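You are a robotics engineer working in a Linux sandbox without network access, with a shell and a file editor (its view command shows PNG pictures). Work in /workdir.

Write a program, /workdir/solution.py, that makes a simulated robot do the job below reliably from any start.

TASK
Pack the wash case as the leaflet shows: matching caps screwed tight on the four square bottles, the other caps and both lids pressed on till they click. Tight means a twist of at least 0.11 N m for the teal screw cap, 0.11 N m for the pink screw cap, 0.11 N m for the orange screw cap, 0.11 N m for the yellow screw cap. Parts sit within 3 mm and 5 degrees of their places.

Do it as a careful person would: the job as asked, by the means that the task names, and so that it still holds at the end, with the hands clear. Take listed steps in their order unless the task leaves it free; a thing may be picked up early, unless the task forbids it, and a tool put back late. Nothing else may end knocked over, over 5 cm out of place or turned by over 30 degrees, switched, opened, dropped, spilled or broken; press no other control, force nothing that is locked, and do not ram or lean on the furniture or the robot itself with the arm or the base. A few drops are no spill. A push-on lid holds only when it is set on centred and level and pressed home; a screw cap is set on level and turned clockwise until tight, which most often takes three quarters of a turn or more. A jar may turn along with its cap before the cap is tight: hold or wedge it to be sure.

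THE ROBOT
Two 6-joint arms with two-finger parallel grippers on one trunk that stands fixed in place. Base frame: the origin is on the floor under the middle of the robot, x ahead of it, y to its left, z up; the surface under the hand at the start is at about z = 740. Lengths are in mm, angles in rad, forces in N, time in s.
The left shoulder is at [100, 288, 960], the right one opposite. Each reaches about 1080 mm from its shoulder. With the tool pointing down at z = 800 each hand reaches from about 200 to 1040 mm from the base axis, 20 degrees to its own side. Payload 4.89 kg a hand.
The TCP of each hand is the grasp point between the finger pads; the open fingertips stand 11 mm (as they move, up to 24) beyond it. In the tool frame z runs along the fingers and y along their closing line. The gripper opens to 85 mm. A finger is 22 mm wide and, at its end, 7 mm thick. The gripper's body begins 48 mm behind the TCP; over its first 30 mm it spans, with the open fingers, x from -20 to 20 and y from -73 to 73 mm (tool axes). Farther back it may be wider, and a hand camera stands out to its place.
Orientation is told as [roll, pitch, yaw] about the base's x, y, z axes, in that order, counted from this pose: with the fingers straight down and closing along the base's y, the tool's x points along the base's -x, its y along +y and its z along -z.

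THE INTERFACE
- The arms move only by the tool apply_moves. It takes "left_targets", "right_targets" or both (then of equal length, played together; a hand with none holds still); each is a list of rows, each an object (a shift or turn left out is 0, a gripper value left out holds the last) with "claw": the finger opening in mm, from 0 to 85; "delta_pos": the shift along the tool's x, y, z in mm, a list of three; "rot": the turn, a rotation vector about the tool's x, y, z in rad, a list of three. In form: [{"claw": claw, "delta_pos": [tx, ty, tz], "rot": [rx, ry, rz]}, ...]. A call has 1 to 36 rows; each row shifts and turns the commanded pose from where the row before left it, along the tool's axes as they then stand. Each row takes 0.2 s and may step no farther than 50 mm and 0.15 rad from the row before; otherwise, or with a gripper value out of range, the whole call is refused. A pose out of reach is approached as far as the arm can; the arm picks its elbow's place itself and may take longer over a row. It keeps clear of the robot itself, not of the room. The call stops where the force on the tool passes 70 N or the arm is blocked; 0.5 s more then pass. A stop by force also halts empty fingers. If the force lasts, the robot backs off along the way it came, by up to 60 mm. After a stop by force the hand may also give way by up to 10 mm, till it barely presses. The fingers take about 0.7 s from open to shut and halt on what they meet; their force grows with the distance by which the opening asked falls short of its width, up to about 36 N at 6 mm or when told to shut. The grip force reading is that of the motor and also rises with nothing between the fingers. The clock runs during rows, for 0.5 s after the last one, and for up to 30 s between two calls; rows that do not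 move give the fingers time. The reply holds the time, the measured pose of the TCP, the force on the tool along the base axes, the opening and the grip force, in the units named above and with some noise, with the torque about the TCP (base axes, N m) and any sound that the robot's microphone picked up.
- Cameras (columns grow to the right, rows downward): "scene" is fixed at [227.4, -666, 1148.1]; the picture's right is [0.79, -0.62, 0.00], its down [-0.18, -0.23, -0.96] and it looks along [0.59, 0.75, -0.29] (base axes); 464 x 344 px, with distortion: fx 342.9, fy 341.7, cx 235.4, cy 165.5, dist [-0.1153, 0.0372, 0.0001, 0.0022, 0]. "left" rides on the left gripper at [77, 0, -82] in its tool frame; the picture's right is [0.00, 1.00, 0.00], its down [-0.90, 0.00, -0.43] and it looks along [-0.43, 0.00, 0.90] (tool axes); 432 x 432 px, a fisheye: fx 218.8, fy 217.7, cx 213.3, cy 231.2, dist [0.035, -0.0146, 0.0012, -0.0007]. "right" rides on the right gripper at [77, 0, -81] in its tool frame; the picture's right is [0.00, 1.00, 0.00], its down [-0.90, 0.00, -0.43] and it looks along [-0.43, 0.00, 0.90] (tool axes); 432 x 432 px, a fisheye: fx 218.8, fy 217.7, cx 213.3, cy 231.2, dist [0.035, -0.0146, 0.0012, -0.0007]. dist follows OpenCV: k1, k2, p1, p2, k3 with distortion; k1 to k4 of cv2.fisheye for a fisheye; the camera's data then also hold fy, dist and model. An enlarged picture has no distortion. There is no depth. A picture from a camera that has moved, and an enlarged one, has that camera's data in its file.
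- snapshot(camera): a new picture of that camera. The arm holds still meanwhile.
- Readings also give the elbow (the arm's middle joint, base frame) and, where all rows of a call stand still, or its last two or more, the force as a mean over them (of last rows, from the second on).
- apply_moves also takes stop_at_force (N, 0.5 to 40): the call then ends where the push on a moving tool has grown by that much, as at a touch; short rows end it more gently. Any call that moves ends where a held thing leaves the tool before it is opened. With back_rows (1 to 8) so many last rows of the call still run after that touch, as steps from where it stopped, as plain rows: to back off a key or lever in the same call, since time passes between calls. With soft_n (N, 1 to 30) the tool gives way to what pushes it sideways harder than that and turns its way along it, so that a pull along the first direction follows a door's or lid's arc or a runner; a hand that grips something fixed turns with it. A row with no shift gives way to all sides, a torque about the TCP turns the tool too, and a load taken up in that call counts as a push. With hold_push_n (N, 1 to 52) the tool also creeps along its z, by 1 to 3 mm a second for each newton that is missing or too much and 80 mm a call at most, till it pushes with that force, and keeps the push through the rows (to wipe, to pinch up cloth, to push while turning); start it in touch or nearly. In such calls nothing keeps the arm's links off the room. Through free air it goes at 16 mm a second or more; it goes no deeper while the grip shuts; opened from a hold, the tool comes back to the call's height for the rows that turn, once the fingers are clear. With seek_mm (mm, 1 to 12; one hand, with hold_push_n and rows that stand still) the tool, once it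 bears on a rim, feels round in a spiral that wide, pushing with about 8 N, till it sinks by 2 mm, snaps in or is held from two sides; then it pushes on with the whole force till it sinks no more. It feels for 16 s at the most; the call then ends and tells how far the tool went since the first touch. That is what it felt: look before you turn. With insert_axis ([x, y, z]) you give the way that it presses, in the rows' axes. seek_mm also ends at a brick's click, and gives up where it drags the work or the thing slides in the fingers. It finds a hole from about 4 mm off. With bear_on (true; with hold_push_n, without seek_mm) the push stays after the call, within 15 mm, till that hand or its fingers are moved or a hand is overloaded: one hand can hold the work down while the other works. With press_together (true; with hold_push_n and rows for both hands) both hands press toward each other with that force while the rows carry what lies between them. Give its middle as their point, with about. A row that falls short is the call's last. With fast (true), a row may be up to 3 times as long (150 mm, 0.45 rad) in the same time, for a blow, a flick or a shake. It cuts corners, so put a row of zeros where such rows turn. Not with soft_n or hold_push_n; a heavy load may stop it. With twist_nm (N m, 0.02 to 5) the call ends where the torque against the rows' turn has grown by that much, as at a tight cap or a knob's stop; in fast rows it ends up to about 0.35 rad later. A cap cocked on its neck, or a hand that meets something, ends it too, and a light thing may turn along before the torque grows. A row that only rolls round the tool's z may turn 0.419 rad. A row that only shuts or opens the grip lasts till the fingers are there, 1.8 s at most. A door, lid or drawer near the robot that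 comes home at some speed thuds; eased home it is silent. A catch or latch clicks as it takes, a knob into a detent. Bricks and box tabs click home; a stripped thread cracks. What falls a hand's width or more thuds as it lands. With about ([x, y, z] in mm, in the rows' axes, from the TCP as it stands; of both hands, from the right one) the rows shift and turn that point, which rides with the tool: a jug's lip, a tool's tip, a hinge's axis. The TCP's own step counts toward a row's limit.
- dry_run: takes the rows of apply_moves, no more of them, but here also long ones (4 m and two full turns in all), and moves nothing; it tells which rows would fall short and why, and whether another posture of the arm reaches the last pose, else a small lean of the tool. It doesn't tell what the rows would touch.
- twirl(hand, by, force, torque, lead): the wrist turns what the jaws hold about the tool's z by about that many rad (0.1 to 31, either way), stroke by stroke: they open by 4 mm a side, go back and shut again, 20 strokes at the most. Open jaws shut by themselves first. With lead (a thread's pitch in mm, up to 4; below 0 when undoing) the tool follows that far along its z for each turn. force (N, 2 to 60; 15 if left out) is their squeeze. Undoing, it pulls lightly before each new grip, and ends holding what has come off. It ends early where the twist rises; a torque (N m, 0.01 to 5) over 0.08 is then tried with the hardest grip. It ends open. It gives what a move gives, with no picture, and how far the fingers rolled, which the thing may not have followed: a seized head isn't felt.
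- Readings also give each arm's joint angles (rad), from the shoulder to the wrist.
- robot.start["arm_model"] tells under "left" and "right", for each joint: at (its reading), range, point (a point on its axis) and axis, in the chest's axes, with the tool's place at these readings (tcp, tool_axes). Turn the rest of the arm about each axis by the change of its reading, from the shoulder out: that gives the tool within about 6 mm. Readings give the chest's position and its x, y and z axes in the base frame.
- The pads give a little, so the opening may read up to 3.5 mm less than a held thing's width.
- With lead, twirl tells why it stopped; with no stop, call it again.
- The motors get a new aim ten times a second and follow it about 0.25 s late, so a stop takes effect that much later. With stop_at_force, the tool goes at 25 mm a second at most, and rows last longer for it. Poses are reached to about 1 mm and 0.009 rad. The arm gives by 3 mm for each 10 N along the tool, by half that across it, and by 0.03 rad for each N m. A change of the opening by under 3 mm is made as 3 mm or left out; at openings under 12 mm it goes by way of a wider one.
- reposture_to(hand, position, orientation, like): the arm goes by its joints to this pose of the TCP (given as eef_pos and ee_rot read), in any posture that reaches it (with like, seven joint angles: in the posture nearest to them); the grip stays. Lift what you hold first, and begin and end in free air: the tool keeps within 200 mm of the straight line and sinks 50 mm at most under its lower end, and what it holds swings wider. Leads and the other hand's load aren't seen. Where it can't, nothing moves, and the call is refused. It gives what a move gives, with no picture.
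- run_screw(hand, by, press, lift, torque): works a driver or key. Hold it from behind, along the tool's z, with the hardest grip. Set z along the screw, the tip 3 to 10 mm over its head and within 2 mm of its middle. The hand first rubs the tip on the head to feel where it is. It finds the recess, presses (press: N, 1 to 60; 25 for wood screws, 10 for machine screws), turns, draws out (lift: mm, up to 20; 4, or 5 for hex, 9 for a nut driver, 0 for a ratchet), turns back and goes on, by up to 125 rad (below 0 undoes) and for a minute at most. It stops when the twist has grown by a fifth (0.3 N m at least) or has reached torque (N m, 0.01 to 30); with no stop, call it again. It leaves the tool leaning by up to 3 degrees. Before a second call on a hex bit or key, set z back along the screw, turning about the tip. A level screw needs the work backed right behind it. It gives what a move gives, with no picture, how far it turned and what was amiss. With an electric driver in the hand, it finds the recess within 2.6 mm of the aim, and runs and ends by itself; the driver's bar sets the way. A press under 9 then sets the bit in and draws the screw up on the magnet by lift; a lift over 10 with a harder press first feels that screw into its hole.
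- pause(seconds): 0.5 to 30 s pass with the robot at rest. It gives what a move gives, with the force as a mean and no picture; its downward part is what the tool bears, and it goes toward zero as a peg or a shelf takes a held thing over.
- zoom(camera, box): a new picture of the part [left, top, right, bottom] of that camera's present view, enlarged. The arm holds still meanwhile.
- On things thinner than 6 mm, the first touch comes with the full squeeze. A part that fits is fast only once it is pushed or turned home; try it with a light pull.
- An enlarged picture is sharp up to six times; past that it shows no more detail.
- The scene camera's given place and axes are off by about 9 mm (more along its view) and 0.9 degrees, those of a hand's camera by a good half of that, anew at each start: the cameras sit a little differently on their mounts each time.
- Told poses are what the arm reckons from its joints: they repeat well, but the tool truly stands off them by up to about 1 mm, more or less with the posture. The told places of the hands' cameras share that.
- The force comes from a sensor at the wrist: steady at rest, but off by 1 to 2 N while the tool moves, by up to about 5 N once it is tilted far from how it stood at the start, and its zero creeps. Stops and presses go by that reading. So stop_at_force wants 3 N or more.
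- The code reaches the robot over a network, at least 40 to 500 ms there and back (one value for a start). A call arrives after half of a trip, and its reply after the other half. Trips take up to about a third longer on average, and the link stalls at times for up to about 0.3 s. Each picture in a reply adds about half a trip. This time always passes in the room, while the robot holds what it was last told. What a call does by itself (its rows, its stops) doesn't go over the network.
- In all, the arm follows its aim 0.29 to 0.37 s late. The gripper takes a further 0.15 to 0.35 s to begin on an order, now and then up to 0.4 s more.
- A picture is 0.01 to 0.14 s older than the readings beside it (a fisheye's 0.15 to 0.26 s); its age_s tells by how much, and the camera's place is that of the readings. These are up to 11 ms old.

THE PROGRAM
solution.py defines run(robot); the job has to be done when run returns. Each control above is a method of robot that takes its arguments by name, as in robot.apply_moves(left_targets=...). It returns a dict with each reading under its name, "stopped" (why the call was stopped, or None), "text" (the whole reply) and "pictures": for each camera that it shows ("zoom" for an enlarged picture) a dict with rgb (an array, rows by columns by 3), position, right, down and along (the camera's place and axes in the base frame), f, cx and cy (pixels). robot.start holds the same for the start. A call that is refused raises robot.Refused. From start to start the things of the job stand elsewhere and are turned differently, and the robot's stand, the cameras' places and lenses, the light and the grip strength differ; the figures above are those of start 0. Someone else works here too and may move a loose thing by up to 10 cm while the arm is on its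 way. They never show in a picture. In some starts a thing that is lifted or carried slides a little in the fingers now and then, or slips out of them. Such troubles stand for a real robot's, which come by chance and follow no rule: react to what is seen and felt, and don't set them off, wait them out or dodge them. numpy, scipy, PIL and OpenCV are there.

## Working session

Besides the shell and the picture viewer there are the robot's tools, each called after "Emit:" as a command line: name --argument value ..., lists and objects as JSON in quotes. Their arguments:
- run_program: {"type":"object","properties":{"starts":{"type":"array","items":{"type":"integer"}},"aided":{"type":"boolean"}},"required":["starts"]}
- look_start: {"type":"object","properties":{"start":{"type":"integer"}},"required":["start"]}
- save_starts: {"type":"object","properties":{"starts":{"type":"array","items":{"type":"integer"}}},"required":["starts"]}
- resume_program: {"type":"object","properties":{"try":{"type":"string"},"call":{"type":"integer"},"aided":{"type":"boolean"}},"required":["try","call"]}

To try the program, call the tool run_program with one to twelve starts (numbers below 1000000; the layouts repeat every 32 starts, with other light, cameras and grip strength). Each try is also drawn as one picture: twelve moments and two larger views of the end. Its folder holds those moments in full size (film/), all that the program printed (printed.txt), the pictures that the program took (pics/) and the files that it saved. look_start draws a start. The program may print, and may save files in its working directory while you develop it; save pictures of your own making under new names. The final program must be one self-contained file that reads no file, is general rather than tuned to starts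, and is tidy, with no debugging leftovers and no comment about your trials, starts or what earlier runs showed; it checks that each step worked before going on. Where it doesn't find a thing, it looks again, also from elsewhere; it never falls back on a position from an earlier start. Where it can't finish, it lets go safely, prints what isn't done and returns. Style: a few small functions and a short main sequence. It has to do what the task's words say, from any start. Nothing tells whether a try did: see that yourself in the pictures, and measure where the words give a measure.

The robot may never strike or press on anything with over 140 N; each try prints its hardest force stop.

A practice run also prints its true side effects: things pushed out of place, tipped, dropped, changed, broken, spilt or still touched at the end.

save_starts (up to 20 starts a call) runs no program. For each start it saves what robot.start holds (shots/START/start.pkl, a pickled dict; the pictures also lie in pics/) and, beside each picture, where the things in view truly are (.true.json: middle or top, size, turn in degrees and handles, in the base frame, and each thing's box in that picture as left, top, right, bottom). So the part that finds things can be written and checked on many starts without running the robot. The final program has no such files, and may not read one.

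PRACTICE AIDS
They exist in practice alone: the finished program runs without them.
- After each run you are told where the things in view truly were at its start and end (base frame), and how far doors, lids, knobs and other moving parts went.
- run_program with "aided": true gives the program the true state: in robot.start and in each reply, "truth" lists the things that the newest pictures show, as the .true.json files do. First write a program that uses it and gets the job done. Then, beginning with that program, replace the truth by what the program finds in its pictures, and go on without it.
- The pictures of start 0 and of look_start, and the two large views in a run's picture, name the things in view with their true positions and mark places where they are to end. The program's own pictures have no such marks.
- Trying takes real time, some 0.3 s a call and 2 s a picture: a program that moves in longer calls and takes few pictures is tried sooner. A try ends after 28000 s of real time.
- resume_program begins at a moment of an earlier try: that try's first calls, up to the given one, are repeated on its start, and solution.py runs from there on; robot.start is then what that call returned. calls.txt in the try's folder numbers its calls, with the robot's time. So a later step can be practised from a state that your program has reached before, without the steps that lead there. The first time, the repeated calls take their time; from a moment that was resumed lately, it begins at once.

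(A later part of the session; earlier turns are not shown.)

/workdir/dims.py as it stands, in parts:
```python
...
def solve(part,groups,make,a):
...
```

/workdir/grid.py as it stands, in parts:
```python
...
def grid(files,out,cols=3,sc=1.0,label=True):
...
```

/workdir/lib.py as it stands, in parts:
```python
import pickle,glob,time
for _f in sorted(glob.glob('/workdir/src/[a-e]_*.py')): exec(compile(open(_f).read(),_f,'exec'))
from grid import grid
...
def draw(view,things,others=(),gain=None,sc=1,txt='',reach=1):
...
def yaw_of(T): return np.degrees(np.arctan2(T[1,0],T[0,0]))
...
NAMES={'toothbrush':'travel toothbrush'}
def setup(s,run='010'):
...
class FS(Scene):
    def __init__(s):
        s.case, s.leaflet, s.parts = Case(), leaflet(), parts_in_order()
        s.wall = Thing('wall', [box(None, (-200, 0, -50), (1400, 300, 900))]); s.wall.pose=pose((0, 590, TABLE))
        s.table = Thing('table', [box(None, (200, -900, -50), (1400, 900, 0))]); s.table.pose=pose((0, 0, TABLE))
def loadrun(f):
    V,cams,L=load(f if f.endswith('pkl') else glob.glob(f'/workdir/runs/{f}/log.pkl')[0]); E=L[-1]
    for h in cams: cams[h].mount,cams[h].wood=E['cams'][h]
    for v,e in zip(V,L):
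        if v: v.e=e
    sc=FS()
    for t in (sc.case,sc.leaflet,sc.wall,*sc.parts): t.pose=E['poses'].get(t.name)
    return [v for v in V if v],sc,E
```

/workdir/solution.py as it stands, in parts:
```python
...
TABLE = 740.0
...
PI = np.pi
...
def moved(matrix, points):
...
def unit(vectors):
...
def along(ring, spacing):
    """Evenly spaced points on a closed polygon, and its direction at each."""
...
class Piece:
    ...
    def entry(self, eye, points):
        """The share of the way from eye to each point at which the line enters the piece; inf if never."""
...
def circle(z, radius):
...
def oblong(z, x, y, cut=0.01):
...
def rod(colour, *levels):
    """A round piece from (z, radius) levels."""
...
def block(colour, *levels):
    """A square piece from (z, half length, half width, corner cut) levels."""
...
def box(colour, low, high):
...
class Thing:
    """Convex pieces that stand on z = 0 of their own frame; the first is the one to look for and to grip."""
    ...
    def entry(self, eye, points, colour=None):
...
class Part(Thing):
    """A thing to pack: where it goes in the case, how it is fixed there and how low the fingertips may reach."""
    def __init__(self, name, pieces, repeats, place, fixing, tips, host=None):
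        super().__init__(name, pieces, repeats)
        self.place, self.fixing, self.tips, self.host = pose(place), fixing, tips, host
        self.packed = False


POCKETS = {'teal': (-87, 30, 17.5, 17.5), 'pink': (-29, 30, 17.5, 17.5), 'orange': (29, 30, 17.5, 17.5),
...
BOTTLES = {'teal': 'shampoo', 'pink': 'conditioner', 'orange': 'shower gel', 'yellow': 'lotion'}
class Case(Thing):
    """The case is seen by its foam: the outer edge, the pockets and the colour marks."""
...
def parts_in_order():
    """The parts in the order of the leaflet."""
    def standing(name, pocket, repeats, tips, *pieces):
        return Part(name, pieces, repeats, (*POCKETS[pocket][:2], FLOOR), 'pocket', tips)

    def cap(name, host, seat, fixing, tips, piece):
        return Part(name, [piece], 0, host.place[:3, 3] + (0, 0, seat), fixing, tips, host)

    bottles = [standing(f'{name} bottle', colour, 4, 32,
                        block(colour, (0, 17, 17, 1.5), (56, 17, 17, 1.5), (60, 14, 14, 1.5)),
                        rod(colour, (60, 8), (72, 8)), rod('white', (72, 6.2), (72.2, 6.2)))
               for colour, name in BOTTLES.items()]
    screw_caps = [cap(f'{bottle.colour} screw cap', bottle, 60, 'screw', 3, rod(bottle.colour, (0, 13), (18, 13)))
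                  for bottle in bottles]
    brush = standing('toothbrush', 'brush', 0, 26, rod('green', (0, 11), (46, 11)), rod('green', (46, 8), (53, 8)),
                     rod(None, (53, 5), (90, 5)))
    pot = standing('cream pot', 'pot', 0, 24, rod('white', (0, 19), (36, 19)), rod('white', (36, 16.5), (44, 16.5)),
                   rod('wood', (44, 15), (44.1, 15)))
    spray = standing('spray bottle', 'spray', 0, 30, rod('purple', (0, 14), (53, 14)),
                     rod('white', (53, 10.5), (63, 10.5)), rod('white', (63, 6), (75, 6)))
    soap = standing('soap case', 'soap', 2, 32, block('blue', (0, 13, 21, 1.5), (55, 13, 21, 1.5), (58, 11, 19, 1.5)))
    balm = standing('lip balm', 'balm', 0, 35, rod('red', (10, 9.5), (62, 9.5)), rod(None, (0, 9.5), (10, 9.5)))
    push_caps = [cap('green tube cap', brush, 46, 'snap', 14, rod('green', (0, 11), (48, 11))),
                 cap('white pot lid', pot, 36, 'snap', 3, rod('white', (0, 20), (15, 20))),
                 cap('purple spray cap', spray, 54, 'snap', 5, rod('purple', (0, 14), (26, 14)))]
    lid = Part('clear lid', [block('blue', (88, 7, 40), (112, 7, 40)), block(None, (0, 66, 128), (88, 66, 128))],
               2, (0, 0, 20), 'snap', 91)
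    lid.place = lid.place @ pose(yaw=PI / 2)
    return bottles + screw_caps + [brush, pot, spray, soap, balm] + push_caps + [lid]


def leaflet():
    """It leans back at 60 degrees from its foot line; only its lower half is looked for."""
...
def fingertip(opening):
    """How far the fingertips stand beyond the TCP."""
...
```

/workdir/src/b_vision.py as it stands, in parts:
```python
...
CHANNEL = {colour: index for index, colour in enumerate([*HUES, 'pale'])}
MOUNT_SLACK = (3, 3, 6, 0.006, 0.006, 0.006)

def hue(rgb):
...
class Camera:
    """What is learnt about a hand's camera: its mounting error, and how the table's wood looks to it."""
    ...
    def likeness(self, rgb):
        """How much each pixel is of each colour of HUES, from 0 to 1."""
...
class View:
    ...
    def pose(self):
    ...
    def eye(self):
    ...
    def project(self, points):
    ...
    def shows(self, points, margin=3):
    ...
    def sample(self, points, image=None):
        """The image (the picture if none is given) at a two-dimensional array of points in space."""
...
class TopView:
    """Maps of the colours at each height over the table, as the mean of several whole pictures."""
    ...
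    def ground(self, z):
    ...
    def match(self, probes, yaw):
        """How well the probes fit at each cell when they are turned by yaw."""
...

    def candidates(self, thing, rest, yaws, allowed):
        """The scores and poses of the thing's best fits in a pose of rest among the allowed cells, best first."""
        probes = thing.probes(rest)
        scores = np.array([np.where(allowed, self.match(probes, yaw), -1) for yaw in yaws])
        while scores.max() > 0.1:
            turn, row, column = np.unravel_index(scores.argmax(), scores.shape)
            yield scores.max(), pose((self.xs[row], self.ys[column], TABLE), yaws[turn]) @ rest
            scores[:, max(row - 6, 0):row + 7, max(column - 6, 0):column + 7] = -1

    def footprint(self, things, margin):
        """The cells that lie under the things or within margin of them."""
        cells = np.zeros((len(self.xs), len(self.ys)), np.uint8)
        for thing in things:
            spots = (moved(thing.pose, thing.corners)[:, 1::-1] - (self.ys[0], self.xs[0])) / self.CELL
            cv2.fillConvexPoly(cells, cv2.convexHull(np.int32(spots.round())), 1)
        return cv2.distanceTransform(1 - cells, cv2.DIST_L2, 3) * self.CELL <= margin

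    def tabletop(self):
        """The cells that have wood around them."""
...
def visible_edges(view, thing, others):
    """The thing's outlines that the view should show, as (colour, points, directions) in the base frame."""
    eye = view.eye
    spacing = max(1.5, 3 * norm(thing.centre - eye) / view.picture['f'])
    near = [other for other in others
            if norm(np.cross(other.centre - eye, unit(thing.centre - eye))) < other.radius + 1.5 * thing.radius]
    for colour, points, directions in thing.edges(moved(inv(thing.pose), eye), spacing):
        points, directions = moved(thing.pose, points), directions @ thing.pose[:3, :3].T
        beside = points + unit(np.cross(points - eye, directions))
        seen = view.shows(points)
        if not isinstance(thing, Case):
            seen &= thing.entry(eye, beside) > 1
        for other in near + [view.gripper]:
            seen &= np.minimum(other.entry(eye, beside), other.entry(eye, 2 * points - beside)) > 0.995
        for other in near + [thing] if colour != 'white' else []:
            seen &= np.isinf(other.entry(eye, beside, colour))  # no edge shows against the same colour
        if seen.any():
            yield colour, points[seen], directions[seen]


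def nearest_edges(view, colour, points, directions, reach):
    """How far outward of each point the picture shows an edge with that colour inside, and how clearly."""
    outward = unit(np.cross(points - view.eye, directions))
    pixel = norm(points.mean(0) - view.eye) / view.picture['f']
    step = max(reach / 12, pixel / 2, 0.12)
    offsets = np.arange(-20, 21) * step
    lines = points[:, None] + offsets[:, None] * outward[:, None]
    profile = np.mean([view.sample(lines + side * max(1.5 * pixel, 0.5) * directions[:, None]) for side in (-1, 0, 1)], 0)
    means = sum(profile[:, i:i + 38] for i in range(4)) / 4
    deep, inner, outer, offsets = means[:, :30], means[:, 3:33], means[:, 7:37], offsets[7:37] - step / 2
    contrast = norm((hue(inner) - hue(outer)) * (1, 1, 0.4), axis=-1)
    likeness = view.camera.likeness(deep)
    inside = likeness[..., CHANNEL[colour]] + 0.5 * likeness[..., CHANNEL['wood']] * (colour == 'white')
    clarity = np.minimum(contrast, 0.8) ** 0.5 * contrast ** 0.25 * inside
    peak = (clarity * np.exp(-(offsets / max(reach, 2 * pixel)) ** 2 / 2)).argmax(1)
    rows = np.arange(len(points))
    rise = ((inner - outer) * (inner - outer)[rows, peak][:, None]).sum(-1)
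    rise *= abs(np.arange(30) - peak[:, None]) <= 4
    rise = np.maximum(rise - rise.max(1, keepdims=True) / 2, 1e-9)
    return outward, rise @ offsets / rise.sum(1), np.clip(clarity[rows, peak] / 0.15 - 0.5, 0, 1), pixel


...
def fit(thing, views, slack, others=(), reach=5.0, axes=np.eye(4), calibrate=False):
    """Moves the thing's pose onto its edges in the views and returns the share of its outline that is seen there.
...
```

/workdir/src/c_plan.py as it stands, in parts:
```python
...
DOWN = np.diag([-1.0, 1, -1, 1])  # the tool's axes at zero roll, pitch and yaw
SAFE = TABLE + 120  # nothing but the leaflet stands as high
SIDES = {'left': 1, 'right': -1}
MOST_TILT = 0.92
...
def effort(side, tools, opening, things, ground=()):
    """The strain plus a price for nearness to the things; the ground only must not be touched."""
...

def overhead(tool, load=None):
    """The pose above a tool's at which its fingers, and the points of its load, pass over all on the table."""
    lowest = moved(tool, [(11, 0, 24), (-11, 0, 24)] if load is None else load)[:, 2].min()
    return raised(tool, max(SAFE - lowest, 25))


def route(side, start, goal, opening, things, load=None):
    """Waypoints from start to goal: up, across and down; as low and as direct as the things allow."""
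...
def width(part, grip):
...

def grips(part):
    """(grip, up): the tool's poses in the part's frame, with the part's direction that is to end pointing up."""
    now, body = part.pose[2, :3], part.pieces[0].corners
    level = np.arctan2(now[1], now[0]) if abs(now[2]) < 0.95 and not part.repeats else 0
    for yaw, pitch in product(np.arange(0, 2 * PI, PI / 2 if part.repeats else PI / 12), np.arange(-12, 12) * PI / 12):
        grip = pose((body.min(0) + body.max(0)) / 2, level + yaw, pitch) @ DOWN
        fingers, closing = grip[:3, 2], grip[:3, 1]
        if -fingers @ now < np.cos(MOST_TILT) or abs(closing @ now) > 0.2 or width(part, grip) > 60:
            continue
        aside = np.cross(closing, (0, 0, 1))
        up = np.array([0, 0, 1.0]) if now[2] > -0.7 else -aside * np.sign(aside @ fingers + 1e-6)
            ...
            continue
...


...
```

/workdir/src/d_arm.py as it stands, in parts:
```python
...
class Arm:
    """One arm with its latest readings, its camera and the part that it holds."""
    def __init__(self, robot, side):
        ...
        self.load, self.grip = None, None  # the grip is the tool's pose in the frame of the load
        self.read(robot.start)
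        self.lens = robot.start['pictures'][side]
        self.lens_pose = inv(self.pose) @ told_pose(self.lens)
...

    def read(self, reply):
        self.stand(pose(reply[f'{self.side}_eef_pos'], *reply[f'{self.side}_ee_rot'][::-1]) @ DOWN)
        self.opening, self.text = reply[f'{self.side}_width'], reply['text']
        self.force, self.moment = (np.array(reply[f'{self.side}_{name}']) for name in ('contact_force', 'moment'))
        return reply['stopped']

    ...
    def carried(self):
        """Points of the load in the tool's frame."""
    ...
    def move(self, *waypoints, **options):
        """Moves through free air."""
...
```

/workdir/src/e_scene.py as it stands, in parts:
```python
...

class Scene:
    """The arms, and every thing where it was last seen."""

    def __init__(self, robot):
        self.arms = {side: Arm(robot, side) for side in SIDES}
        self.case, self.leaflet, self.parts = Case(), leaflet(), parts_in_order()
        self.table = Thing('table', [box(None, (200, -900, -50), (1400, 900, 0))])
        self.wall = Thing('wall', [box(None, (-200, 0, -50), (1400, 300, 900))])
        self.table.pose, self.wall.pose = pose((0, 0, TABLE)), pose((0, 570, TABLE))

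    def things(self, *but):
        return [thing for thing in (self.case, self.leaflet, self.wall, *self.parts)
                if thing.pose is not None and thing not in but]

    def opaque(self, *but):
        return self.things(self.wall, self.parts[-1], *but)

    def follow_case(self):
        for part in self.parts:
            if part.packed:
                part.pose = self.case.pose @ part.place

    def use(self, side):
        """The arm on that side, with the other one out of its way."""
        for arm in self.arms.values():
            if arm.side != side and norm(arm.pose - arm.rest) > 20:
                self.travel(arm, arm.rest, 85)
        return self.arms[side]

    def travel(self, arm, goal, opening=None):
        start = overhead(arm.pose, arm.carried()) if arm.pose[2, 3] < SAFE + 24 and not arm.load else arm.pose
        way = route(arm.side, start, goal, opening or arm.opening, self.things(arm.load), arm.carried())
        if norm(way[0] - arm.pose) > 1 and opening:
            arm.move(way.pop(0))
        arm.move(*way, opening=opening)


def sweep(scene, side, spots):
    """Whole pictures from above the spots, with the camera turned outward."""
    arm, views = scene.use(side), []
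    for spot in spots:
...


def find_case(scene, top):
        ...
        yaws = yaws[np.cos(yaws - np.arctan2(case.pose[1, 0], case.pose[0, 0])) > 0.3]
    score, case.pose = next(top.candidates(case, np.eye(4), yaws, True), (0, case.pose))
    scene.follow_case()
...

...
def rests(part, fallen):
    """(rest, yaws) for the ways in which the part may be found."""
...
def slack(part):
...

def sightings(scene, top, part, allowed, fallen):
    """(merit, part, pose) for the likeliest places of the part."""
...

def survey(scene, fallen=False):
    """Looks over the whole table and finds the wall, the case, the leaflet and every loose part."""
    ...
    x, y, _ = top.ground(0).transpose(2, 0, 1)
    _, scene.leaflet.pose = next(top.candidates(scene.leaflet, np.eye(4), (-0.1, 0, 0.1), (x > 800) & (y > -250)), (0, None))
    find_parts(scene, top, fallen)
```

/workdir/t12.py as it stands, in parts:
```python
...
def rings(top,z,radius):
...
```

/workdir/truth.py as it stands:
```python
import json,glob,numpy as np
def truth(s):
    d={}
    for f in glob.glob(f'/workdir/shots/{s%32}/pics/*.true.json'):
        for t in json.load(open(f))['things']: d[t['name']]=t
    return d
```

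View /workdir/v/a.png

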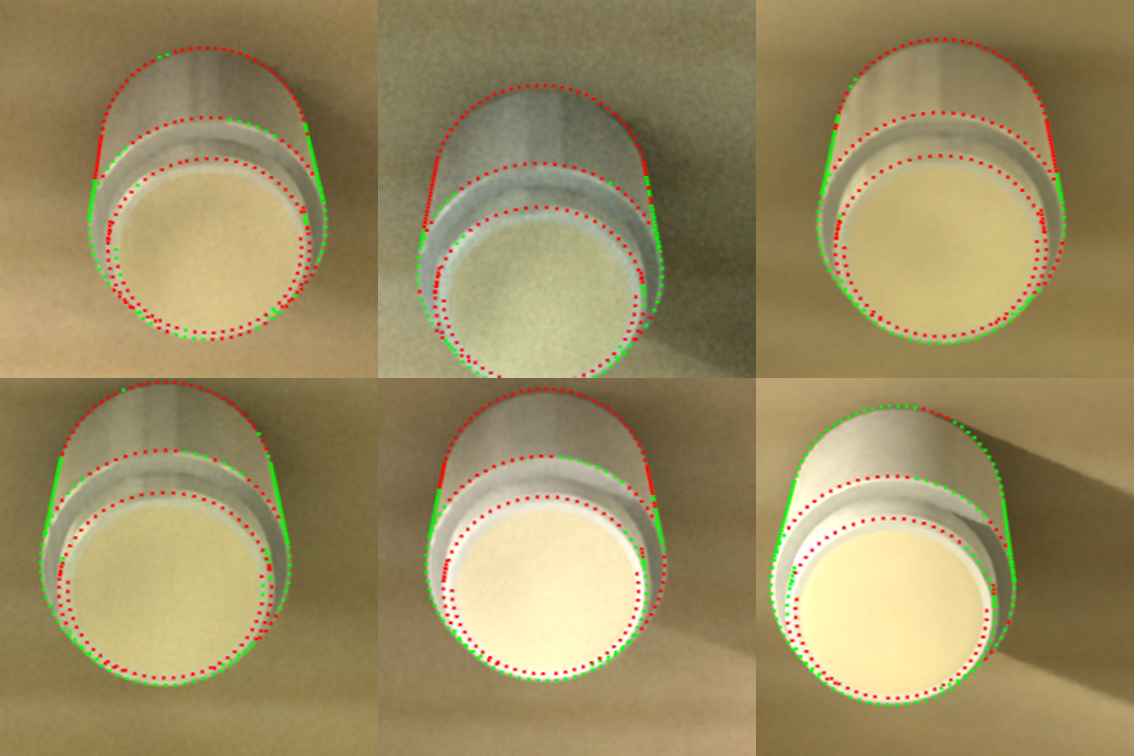

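```bash
cd /workdir && python3 - <<'E'
import re
f='src/a_shapes.py'; s=open(f).read()
a=s.index("    bottles = [standing("); b=s.index("    lid = Part('clear lid'")
s=s[:a]+'''    bottles = [standing(f'{name} bottle', colour, 4, 32,
                        block(colour, (0, 15.6, 15.6, 1), (1.3, 16.8, 16.8, 1.8), (56.5, 16.8, 16.8, 1.8), (60, 14, 14, 1.8)),
                        rod(colour, (60, 7.7), (72, 7.7)), rod('white', (72, 6.2), (72.2, 6.2)))
               for colour, name in BOTTLES.items()]
    screw_caps = [cap(f'{bottle.colour} screw cap', bottle, 60, 'screw', 3, rod(bottle.colour, (0, 12.7), (18, 12.7)))
                  for bottle in bottles]
    brush = standing('toothbrush', 'brush', 0, 26, rod('green', (0, 10.7), (46.3, 10.7)),
                     rod('green', (46.3, 7.8), (53, 7.8)), rod(None, (53, 5), (90, 5)))
    pot = standing('cream pot', 'pot', 0, 24, rod('white', (0, 18.9), (35.5, 18.9)),
                   rod('white', (35.5, 15.7), (44, 15.7)), rod('wood', (44, 13.9), (44.1, 13.9)))
    spray = standing('spray bottle', 'spray', 0, 30, rod('purple', (0, 13.7), (54, 13.7)),
                     rod('white', (54, 10.5), (63, 10.5)), rod('white', (63, 5.8), (74.5, 5.8)))
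    soap = standing('soap case', 'soap', 2, 32,
                    block('blue', (0, 11, 19, 1), (2, 12.9, 20.8, 1.8), (55.5, 12.9, 20.8, 1.8), (58, 10.3, 18.2, 0.5)))
    balm = standing('lip balm', 'balm', 0, 35, rod('red', (11.5, 9.3), (61.7, 9.3)), rod(None, (0, 9.3), (11.5, 9.3)))
    push_caps = [cap('green tube cap', brush, 46, 'snap', 14, rod('green', (0, 11), (48.2, 11))),
                 cap('white pot lid', pot, 36, 'snap', 3, rod('white', (0, 19.6), (15, 19.6))),
                 cap('purple spray cap', spray, 54, 'snap', 5, rod('purple', (0, 13.7), (26, 13.7)))]
'''+s[b:]
open(f,'w').write(s)
f='src/b_vision.py'; s=open(f).read()
s=s.replace("seen &= thing.entry(eye, beside) > 1\n","seen &= thing.entry(eye, beside) > 0.99\n")
s=s.replace("""    inside = likeness[..., CHANNEL[colour]] + 0.5 * likeness[..., CHANNEL['wood']] * (colour == 'white')
""","""    inside = likeness[..., CHANNEL[colour]] + 0.6 * likeness[..., CHANNEL[TINTS.get(colour, colour)]] * (colour in TINTS)
""")
s=s.replace("MOUNT_SLACK =","TINTS = {'white': 'wood', 'blue': 'white', 'wood': 'white'}  # what light colours may look like in the shade\nMOUNT_SLACK =")
open(f,'w').write(s)
E
cat > t10.py <<'E'
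from lib import *
V,sc,E=loadrun('014_start26')
ims=[]
p=sc.parts[-1]
vs=[v for v in V if v.tag==p.name]
q=fit(p,vs,slack(p),sc.opaque(p),reach=5); print(len(vs),q,p.centre,yaw_of(p.pose))
p.pieces[1].colour='wood'
for v in vs[:6]: ims.append(draw(v,[p],sc.opaque(p)))
grid(ims,'v/a.png',3)
E
python3 t10.py
```

```text
10 0.2920104841853333 [ 649.662 -273.49   796.332] 85.35670918613488
```

View /workdir/v/a.png

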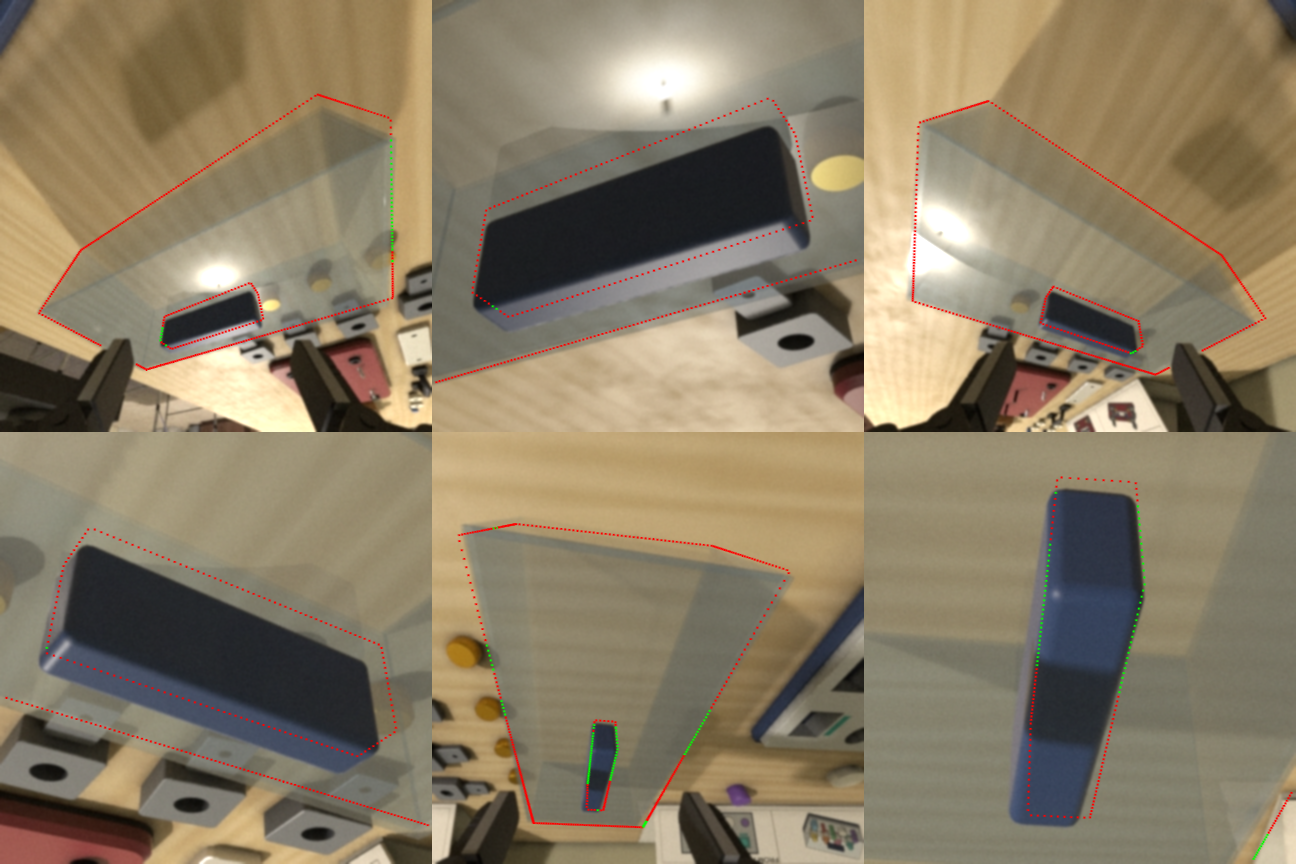

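```bash
cd /workdir && cat > dims3.py <<'E'
from dims import *
import lib
V,sc,E=loadrun('014_start26')
p=sc.parts[-1]; vs=[v for v in V if v.tag==p.name]
def dark(self,rgb):
    seen=np.float32(hue(rgb)-self.wood); sh=np.zeros(rgb.shape[:-1]+(10,),np.float32)
    sh[...,CHANNEL['blue']]=np.clip((seen[...,1]-0.35)/.1,0,1); sh[...,CHANNEL['white']]=1; return sh
for v in vs[1::2]:
    c=np.array([216,216]); print([ (hue(v.rgb[y,x])-v.camera.wood).round(2) for x,y in ((216,216),(216,260),(150,100))])
Camera.likeness=dark; TINTS.clear()
H=lambda a:[block('blue',(a[0],a[2],a[3],1),(a[1]-1,a[2],a[3],1),(a[1],a[2]-1,a[3]-1,.5))]
p.pieces=H([88,112,7,40]); hv=vs[1::2]
print(fit(p,hv,(5,5,10,.001,.001,.1),reach=10),p.pose[:3,3],yaw_of(p.pose)); dz=p.pose[2,3]-740; p.pose[2,3]=740
G=[[p.pose,hv,[]]]; a=solve(p,G,H,[88+dz,112+dz,7,40]); a=solve(p,G,H,a); p.pose=G[0][0]; P0=p.pose.copy()
ims=[draw(v,[p]) for v in hv[:3]]
B=lambda a:[block('white',(0,a[1],a[2]),(a[0],a[1],a[2]))]
b=np.array([a[0],66,128.])
for it in range(3):
  for k in range(3):
    xs=np.arange(-4,4.1,.5)/(1+it); cs=[]
    for x in xs:
        p.pieces=B(b+np.eye(3)[k]*x); t=0;n=0
        for v in vs[::2]:
            for c,pp,d in visible_edges(v,p,[]):
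                o,m,cl,px=nearest_edges(v,c,pp,d,2); t+=(cl*np.exp(-m**2)).sum(); n+=len(m)
        cs.append(t/n)
    b[k]+=xs[np.argmax(cs)]
print(b,max(cs)); p.pieces=B(b)
ims+=[draw(v,[p]) for v in vs[:6:2]]
grid(ims,'v/a.png',3)
E
python3 dims3.py
```

```text
[array([-0.19,  0.42, -1.36], dtype=float32), array([-0.18,  0.43, -0.57], dtype=float32), array([-0.11,  0.23,  0.37], dtype=float32)]
[array([-0.25,  0.43, -1.26], dtype=float32), array([-0.28,  0.51, -1.07], dtype=float32), array([-0.13,  0.18,  0.06], dtype=float32)]
[array([-0.34,  0.63, -0.8 ], dtype=float32), array([-0.23,  0.44, -1.2 ], dtype=float32), array([-0.07,  0.1 , -0.11], dtype=float32)]
[array([-0.22,  0.47, -1.02], dtype=float32), array([-0.25,  0.45, -1.09], dtype=float32), array([-0.09,  0.11, -0.02], dtype=float32)]
[array([-0.22,  0.44, -1.1 ], dtype=float32), array([-0.25,  0.43, -1.24], dtype=float32), array([-0.15,  0.2 , -0.22], dtype=float32)]
0.6269116958951896 [ 648.191 -275.661  744.342] 83.00374708321525
clear lid [ 92.38 116.44   7.43  39.2 ] cost 0.45 q 0.71 [ 647.994 -275.775  740.03 ]
clear lid [ 92.58 116.44   7.43  39.33] cost 0.41 q 0.71 [ 648.033 -275.852  739.972]
[ 89.742  65.417 127.583] 0.3880987910877398
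```

View /workdir/v/a.png

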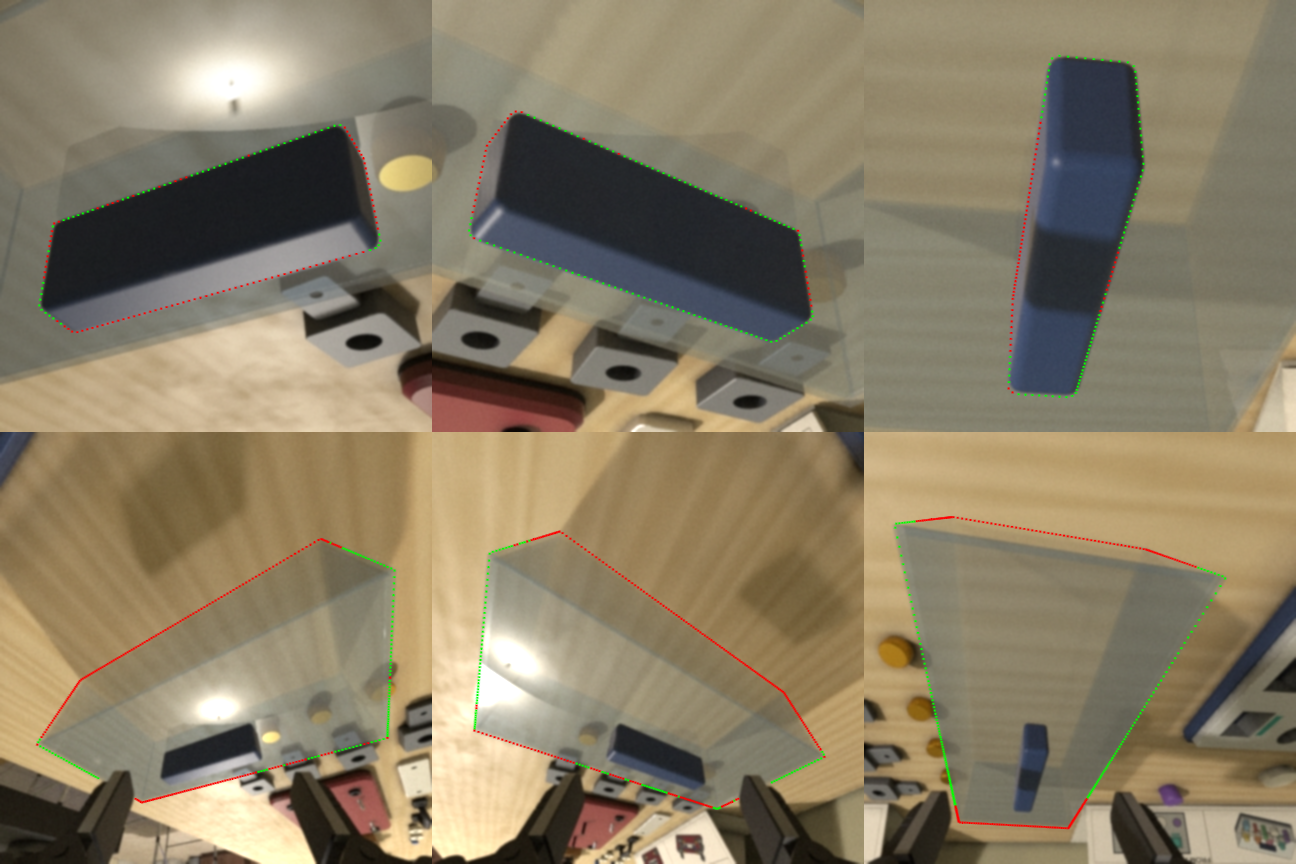

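```bash
cd /workdir && sed -i "s/\[block('blue', (88, 7, 40), (112, 7, 40)), block(None, (0, 66, 128), (88, 66, 128))\]/[block('blue', (92.5, 7.4, 39.4, 1), (116.2, 7.4, 39.4, 1)), block(None, (0, 66, 128), (92.5, 66, 128))]/" src/a_shapes.py && cat > t10.py <<'E'
from lib import *
V,sc,E=loadrun('014_start26')
ims=[]
c=sc.case
# oblique pictures that show the side of the case
cand=[]
for v in V:
    if v.picture.get('model')=='fisheye': continue
    for k,p in enumerate(moved(c.pose,[(x,y,14) for x,y in ((128,66),(-128,66),(128,-66),(-128,-66))])):
        if v.shows(p[None],40)[0]: cand.append((unit(v.eye-p)[2],k,v,p))
cand.sort(key=lambda t:t[0])
for el,k,v,p in cand[:3]:
    S=5; im=np.clip(v.rgb[:,:,::-1]*130/np.median(v.rgb[...,1]),0,255).astype(np.uint8); im=cv2.resize(im,None,fx=S,fy=S,interpolation=cv2.INTER_CUBIC)
    for z,x,y,col in ((0,128,66,(0,0,255)),(14,128,66,(0,255,255)),(28,124,62,(0,255,0))):
        for q in (v.project(moved(c.pose,along(np.array(oblong(z,x,y)),4)[0]))+.5)*S: cv2.circle(im,tuple(np.int32(q)),1,col,-1)
    q=np.int32(v.project(p)*S).clip(220,432*S-220); ims.append(im[q[1]-220:q[1]+220,q[0]-220:q[0]+220]); print(el,v.tag)
grid(ims,'v/a.png',3)
E
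python3 t10.py
```

```text
0.3757151702819127 clear lid
0.37571544609716734 clear lid
0.3992090013674364 clear lid
```

View /workdir/v/a.png

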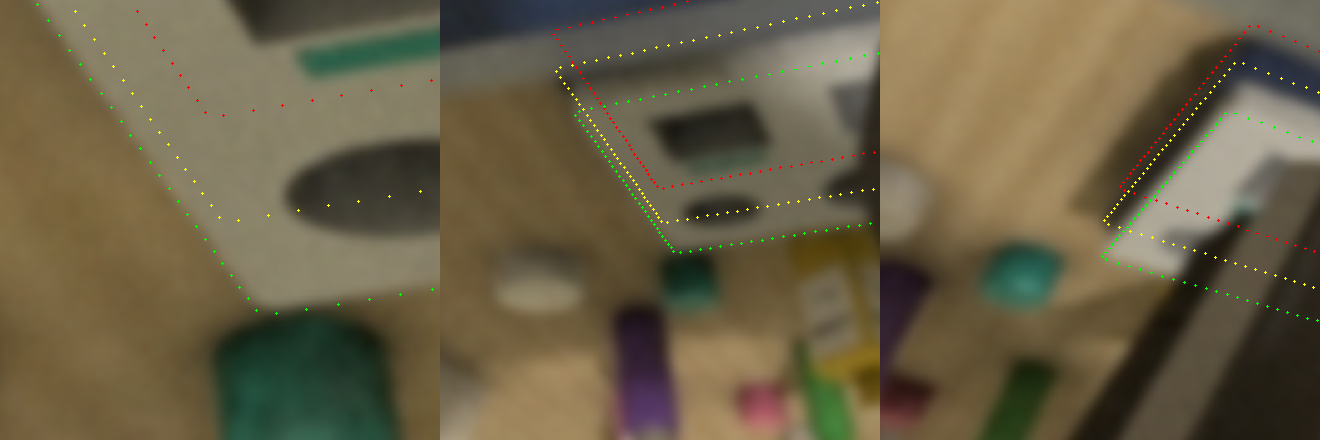

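```bash
cd /workdir && python3 - <<'E'
f='src/b_vision.py'; s=open(f).read()
a=s.index("    def candidates(self"); b=s.index("    def footprint(self")
s=s[:a]+'''    def rings(self, piece):
        """How well edges of any colour follow the rim of a round piece that stands on each cell."""
        radius, _, z = piece.corners.max(0)
        points, total, weights = cv2.resize(self.ground(z), None, fx=2, fy=2), 0, 0.02
        for view, mask in zip(self.views, self.masks):
            image = hue(view.sample(points)) * np.float32((1, 1, 0.4))
            twice = ((cv2.Sobel(image, -1, 0, 1) + 1j * cv2.Sobel(image, -1, 1, 0)) ** 2).sum(-1)
            weight = view.sample(points, mask) * unit(view.eye - points)[..., 2] ** 3
            total, weights = total + weight * twice / (abs(twice) + 0.01), weights + weight
        spots = np.arange(-12, 13) * self.CELL / 2
        spots = spots[:, None] + 1j * spots
        kernel, edges = np.exp(2j * np.angle(spots) - (abs(spots) - radius) ** 2 / 2), total / weights
        score = cv2.filter2D(edges.real, -1, kernel.real) + cv2.filter2D(edges.imag, -1, kernel.imag)
        return score.reshape(len(self.xs), 2, -1, 2).max((1, 3)) / abs(kernel).sum()

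    def candidates(self, thing, rest, yaws, prior):
        """The scores and poses of the thing's best fits in a pose of rest, best first; prior adds to each cell's."""
        probes = thing.probes(rest)
        scores = np.array([self.match(probes, yaw) + prior for yaw in yaws])
        if thing.pale and rest[2, 2] > 0.9:
            scores += np.mean([self.rings(piece) for piece in thing.pieces], 0) - 0.3
        while scores.max() > 0.1:
            turn, row, column = np.unravel_index(scores.argmax(), scores.shape)
            yield scores.max(), pose((self.xs[row], self.ys[column], TABLE), yaws[turn]) @ rest
            scores[:, max(row - 6, 0):row + 7, max(column - 6, 0):column + 7] = -1

'''+s[b:]
s+='''

def hollowness(view, cap, z):
    """How much darker than its rim the middle of the cap's end at z is: near 0 for a closed end."""
    radius = cap.corners[:, 0].max()
    rim, middle = np.log(view.sample(moved(cap.pose, [circle(z, radius - 1.4), circle(z, radius - 5)])).sum(-1))
    return np.quantile(rim - middle, 0.75)
'''
open(f,'w').write(s)

f='src/a_shapes.py'; s=open(f).read()
s=s.replace("""        self.packed = False

""","""        self.packed, self.doubted = False, []  # doubted: places where a close look did not show it
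        self.hollow, self.facing_known = fixing != 'pocket' and not repeats, True

""")
s=s.replace("2, (0, 0, 20), 'snap', 91)","2, (0, 0, 20), 'snap', 95)")
open(f,'w').write(s)

f='src/c_plan.py'; s=open(f).read()
s=s.replace('''def overhead(tool, load=None):''','''def overhead(tool, load=None, least=25):''').replace("max(SAFE - lowest, 25))","max(SAFE - lowest, least))")
a=s.index("def grips(part):")
s=s[:a]+'''def best_up(grip):
    """The part's direction that is to point up when it is set down from that grip: its own up, else a side."""
    fingers, aside = grip[:3, 2], np.cross(grip[:3, 1], (0, 0, 1))
    return np.array([0, 0, 1.0]) if -fingers[2] > np.cos(MOST_TILT + 0.2) else -unit(aside) * np.sign(aside @ fingers + 1e-6)


def grips(part):
    """The tool's poses in the part's frame from which it can be set down upright, or nearer to upright."""
    now, body = part.pose[2, :3], part.pieces[0].corners
    level = np.arctan2(now[1], now[0]) if abs(now[2]) < 0.95 and not part.repeats else 0
    for yaw, pitch in product(np.arange(0, 2 * PI, PI / 2 if part.repeats else PI / 12), np.arange(-12, 12) * PI / 12):
        grip = pose((body.min(0) + body.max(0)) / 2, level + yaw, pitch) @ DOWN
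        fingers, closing, up = grip[:3, 2], grip[:3, 1], best_up(grip)
        if (min(-fingers @ now, -fingers @ up) < np.cos(MOST_TILT) or abs(closing @ now) > 0.2
                or width(part, grip) > 60 or up[2] < now[2] + 0.2 < 1):
            continue
        grip = grip @ pose((0, 0, 10 - fingertip(width(part, grip))))
        for direction, spare in (now, 2), (up, part.tips if up[2] > 0.9 else 2):
            tips = moved(grip, [(x, 0, fingertip(width(part, grip))) for x in (-11, 11)]) @ direction
            grip[:3, 3] += direction * max((part.corners @ direction).min() + spare - tips.min(), 0)
        yield grip


def reaching(side, tools, opening, things, ground, load=None):
    """The effort of going down to each pose of the tool from above."""
    above = np.array([overhead(tool, load) for tool in tools])
    cost = effort(side, tools, opening, things, ground)
    for stage in (tools + above) / 2, above:
        able = np.isfinite(cost)
        cost[able] = np.maximum(cost[able], effort(side, stage[able], opening, things, ground))
    return np.where(tools[:, 2, 0] > -0.35, cost, np.inf)  # the camera must not hang under the hand


def turned(target, repeats):
    """The poses that do as well as the target for a part that looks the same so often in a turn."""
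    return [pose(target[:3, 3], yaw) @ pose(-target[:3, 3]) @ target
            for yaw in np.linspace(0, 2 * PI, repeats or 24, endpoint=False)]
'''
open(f,'w').write(s)

f='src/d_arm.py'; s=open(f).read()
s=s.replace("""        self.read(robot.start)
""","""        self.heard = ''
        self.read(robot.start)
""")
s=s.replace("""        self.opening, self.text = reply[f'{self.side}_width'], reply['text']
""","""        self.opening = reply[f'{self.side}_width']
        self.heard += ' '.join(line for line in reply['text'].splitlines() if 'heard' in line)
""")
open(f,'w').write(s)

f='src/e_scene.py'; s=open(f).read()
a=s.index("class Scene:"); b=s.index("def sweep(")
s=s[:a]+'''class Scene:
    """The arms, and every thing where it was last seen."""

    def __init__(self, robot):
        self.arms = {side: Arm(robot, side) for side in SIDES}
        self.case, self.leaflet, self.parts = Case(), leaflet(), parts_in_order()
        self.table = Thing('table', [box(None, (200, -900, -50), (1400, 900, 0))])
        self.wall = Thing('wall', [box(None, (-200, 0, -50), (1400, 300, 900))])
        self.clutter = Thing("another job's things", [box(None, (300, -400, 0), (1200, 0, 50))])
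        self.table.pose, self.wall.pose = pose((0, 0, TABLE)), pose((0, 570, TABLE))

    def things(self, *but):
        return [thing for thing in (self.case, self.leaflet, self.wall, self.clutter, *self.parts)
                if thing.pose is not None and thing not in but]

    def opaque(self, *but):
        return self.things(self.wall, self.clutter, self.parts[-1], *but)

    def obstacles(self, part):
        """What a hand that works on the part keeps away from, and what it merely must not touch."""
        near = [thing for thing in (self.case, part.host) if thing]
        return self.things(part, *near), [self.table, *near]

    def follow_case(self):
        for part in self.parts:
            if part.packed:
                part.pose = self.case.pose @ part.place

    def use(self, side):
        """The arm on that side, with the other one out of its way."""
        for arm in self.arms.values():
            if arm.side != side and norm(arm.pose - arm.rest) > 20:
                self.travel(arm, arm.rest, 85)
        return self.arms[side]

    def travel(self, arm, goal, opening=None):
        start = overhead(arm.pose, arm.carried(), 0)
        way = route(arm.side, start, goal, opening or arm.opening, self.things(arm.load), arm.carried())
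        if norm(way[0] - arm.pose) > 1 and opening:
            arm.move(way.pop(0))
        arm.move(*way, opening=opening)


'''+s[b:]
s=s.replace("top.candidates(case, np.eye(4), yaws, True)","top.candidates(case, np.eye(4), yaws, 0)")
a=s.index("def sightings("); b=s.index("def survey(")
s=s[:a]+'''def sightings(scene, top, part, prior, fallen):
    """(merit, part, pose) for the likeliest places of the part."""
    found = []
    for place in part.doubted:
        prior = prior - 0.4 * (norm(top.ground(0)[..., :2] - place[:2], axis=-1) < 12)
    for rest, yaws in rests(part, fallen):
        for _, (score, part.pose) in zip(range(4), top.candidates(part, rest, yaws, prior)):
            if score < 0.45 * max([merit for merit, *_ in found], default=0) - 0.35:
                break
            views = sorted(top.views, key=lambda view: norm(view.eye - part.centre))[:4]
            found.append((score + fit(part, views, slack(part), [scene.case]), part, part.pose))
    part.pose = None
    return found


def find_parts(scene, top, fallen):
    """Gives each loose part the best of its sightings that no likelier one stands on; the white ones come last."""
    loose = [part for part in scene.parts if not part.packed]
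    for part in loose:
        part.pose = None
    for group in loose[-1:], [p for p in loose[:-1] if not p.pale], *([p] for p in loose[::-1] if p.pale):
        taken = top.footprint(scene.things(scene.clutter), 6) | ~top.tabletop() | (top.xs < 360)[:, None]
        prior = -2 * taken - 0.6 * top.footprint([scene.clutter] * (scene.clutter.pose is not None), 0)
        found = [sighting for part in group for sighting in sightings(scene, top, part, prior, fallen)]
        for merit, part, place in sorted(found, key=lambda sighting: -sighting[0]):
            centre = moved(place, part.middle)
            free = all(other.pose is None or norm((other.centre - centre)[:2]) > 20 for other in loose)
            if part.pose is None and merit > 0.5 and free:
                part.pose, part.facing_known = place, not part.hollow or (place[2, 2] > 0.9 and not fallen)
        if scene.clutter.pose is None and loose[-1].pose is not None:
            scene.clutter.pose = pose((0, loose[-1].centre[1] - 85, TABLE))  # they lie beyond the clear lid


'''+s[b:]
s=s.replace("""    _, scene.leaflet.pose = next(top.candidates(scene.leaflet, np.eye(4), (-0.1, 0, 0.1), (x > 800) & (y > -250)), (0, None))""",
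"""    prior = np.where((x > 800) & (y > -250), 0, -2)
    _, scene.leaflet.pose = next(top.candidates(scene.leaflet, np.eye(4), (-0.1, 0, 0.1), prior), (0, None))""")
open(f,'w').write(s)
E
python3 - <<'E'
f='/workdir/lib.py'; s=open(f).read()
s=s.replace("glob.glob('/workdir/src/[a-e]_*.py')","glob.glob('/workdir/src/[a-g]_*.py')")
s=s.replace("        s.table = Thing","        s.clutter = Thing(\"another job's things\", [box(None, (300, -400, 0), (1200, 0, 50))])\n        s.table = Thing")
s=s.replace("(sc.case,sc.leaflet,sc.wall,*sc.parts)","(sc.case,sc.leaflet,sc.wall,sc.clutter,*sc.parts)")
open(f,'w').write(s)
E
cat > t4.py <<'E'
from lib import *
import lib
_s=sightings
def sightings(scene,top,part,allowed,fallen):
    f=_s(scene,top,part,allowed,fallen); M[part.name]=sorted([round(float(m),2) for m,_,p in f])[::-1][:2]
    return f
lib.sightings=sightings
def sets():
    for s in (2,9,10,36,45,61):
        V,cams,tr,case=setup(s); yield s,V[:6]+V[24:28],tr,case
    V,sc,E=loadrun('014_start26'); yield 26,[v for v in V if v.tag=='survey' and v.picture.get('model')=='fisheye'],truth(26),sc.case
ims=[]
for s,S,tr,case in sets():
    M={}; t0=time.time(); sc=FS(); sc.case=case
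    top=TopView(S); x,y,_=top.ground(0).transpose(2,0,1)
    _, sc.leaflet.pose = next(top.candidates(sc.leaflet, np.eye(4), (-0.1, 0, 0.1), np.where((x > 800) & (y > -250),0,-2)), (0, None))
    find_parts(sc,top,False)
    print(s,'%.1fs'%(time.time()-t0),[(p.name,None if p.pose is None else round(float(norm(p.pose[:2,3]-tr[NAMES.get(p.name,p.name)]['centre'][:2])),1)) for p in sc.parts if NAMES.get(p.name,p.name) in tr and (p.pose is None or norm(p.pose[:2,3]-tr[NAMES.get(p.name,p.name)]['centre'][:2])>2.5)],{k:v for k,v in M.items() if k in('cream pot','white pot lid','clear lid') or v[0]<1.1})
    t=sc.parts[13]
    print('   tube',[(z,round(float(c),2),round(float(hollowness(v,t,z)),2)) for v in S for z,n in((0,-1),(48,1)) for c in [unit(v.eye-t.centre)@t.pose[:3,2]*n] if c>.45 and v.shows(t.centre[None])[0]])
V,sc,E=loadrun('014_start26'); t=sc.parts[13]; vs=[v for v in V if v.tag==t.name]; fit(t,vs,slack(t))
print([(z,round(float(c),2),round(float(hollowness(v,t,z)),2)) for v in vs for z,n in((0,-1),(48,1)) for c in [unit(v.eye-t.centre)@t.pose[:3,2]*n] if c>.3])
for t in sc.parts[4],sc.parts[14],sc.parts[15]:
    vs=[v for v in V if v.tag==t.name]; fit(t,vs,slack(t)); print(t.name,[round(float(hollowness(v,t,t.height)),2) for v in vs])
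E
python3 t4.py
```

```text
2 6.4s [('shampoo bottle', 2.5), ('lotion bottle', 2.6), ('yellow screw cap', 2.8), ('cream pot', 3.3), ('lip balm', 2.5)] {'clear lid': [1.72, 1.12], 'shampoo bottle': [0.71, 0.5], 'conditioner bottle': [1.08, 0.53], 'shower gel bottle': [0.96, 0.61], 'white pot lid': [2.17], 'cream pot': [1.29, 0.43]}
   tube [(0, 0.51, 0.4), (0, 0.61, 0.48), (48, 0.67, 0.0), (48, 0.82, 0.45), (48, 0.67, 0.38), (48, 0.47, 0.26)]
9 6.2s [('shampoo bottle', 2.8), ('conditioner bottle', 2.6), ('purple spray cap', 2.5)] {'clear lid': [1.56, 1.01], 'shampoo bottle': [0.84, 0.52], 'conditioner bottle': [0.94, 0.5], 'white pot lid': [2.12], 'cream pot': [1.18]}
   tube [(0, 0.74, 0.34), (0, 0.63, 0.25), (48, 0.74, 0.4), (48, 0.58, 0.43)]
10 6.3s [] {'clear lid': [1.68, 1.0], 'shampoo bottle': [0.73, 0.5], 'conditioner bottle': [1.02, 0.58], 'shower gel bottle': [1.05, 0.57], 'spray bottle': [0.87, 0.86], 'white pot lid': [2.31], 'cream pot': [1.12]}
   tube [(0, 0.86, 0.3), (0, 0.68, 0.17), (0, 0.6, 0.41), (0, 0.83, 0.53), (0, 0.72, 0.52), (0, 0.5, 0.32)]
36 6.2s [] {'clear lid': [1.73, 1.14], 'shampoo bottle': [1.04, 0.46], 'conditioner bottle': [1.09, 0.5], 'shower gel bottle': [1.04, 0.5], 'lotion bottle': [1.0, 0.56], 'white pot lid': [2.23], 'cream pot': [1.57]}
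   tube [(0, 0.82, 0.0), (0, 0.52, 0.54), (0, 0.77, 0.49), (0, 0.56, 0.26)]
45 6.4s [] {'clear lid': [1.15, 0.64], 'conditioner bottle': [1.08, 0.51], 'shower gel bottle': [1.0, 0.54], 'lotion bottle': [1.0, 0.51], 'white pot lid': [2.23, 1.1], 'cream pot': [1.82]}
   tube [(48, 0.92, 0.01), (48, 0.82, 0.0), (48, 0.73, 0.58), (48, 0.86, 0.65)]
61 6.3s [('toothbrush', 2.6)] {'clear lid': [1.76, 1.2], 'shampoo bottle': [0.73, 0.56], 'shower gel bottle': [1.0, 0.49], 'white pot lid': [2.2], 'cream pot': [1.43]}
   tube [(0, 0.77, 0.53), (0, 0.61, 0.35), (48, 0.57, 0.17), (48, 0.48, 0.28)]
26 6.5s [] {'clear lid': [1.77, 1.1], 'shampoo bottle': [0.9, 0.48], 'shower gel bottle': [0.98, 0.51], 'spray bottle': [1.09, 0.9], 'white pot lid': [2.3], 'cream pot': [0.7]}
   tube [(0, 0.67, 1.37), (0, 0.71, 0.34)]
[(0, 0.59, 1.25), (48, 0.6, 0.07), (48, 0.54, 0.1)]
teal screw cap [0.04, 0.02, 0.02, 0.03, 0.02]
white pot lid [-0.04, 0.02, 0.02, 0.02]
purple spray cap [0.03, 0.02]/workdir/src/b_vision.py:178: RuntimeWarning: overflow encountered in multiply
  return cv2.distanceTransform(1 - cells, cv2.DIST_L2, 3) * self.CELL <= margin
```

```bash
cd /workdir && sed -i 's/return cv2.distanceTransform(1 - cells, cv2.DIST_L2, 3) \* self.CELL <= margin/return cv2.distanceTransform(1 - cells, cv2.DIST_L2, 3) <= margin \/ self.CELL/' src/b_vision.py && cat > t13.py <<'E'
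from lib import *
ims=[]
for s in (2,10,61):
    V,cams,tr,case=setup(s); S=V[:6]+V[24:28]; top=TopView(S); P=parts_in_order()
    for p in P[0],P[2]:
        rest,yaws=rests(p,False)[0]; sco,p.pose=next(top.candidates(p,rest,yaws,-2*top.footprint([case],6)))
        vs=sorted(S,key=lambda v:norm(v.eye-p.centre))[:4]; q=fit(p,vs,slack(p),[case]); print(s,p.name,round(sco,2),round(q,2))
        if p is P[0]:
            for v in vs[:3]:
                c=(v.project(p.centre)*4).astype(int).clip(130,1598); ims.append(draw(v,[p],sc=4)[c[1]-130:c[1]+130,c[0]-130:c[0]+130])
            v=[v for v in V if v and v.tag==p.name][0]; q=fit(p,[v],slack(p)); ims.append(draw(v,[p],txt='%.2f'%q)[86:346,86:346]); print('   close',q)
grid(ims,'v/a.png',4)
E
python3 t13.py
```

```text
2 shampoo bottle 0.38 0.34
   close 0.5027955946475963
2 shower gel bottle 0.42 0.19
10 shampoo bottle 0.39 0.34
   close 0.5726027306954735
10 shower gel bottle 0.48 0.57
61 shampoo bottle 0.43 0.13
   close 0.0
61 shower gel bottle 0.46 0.54
```

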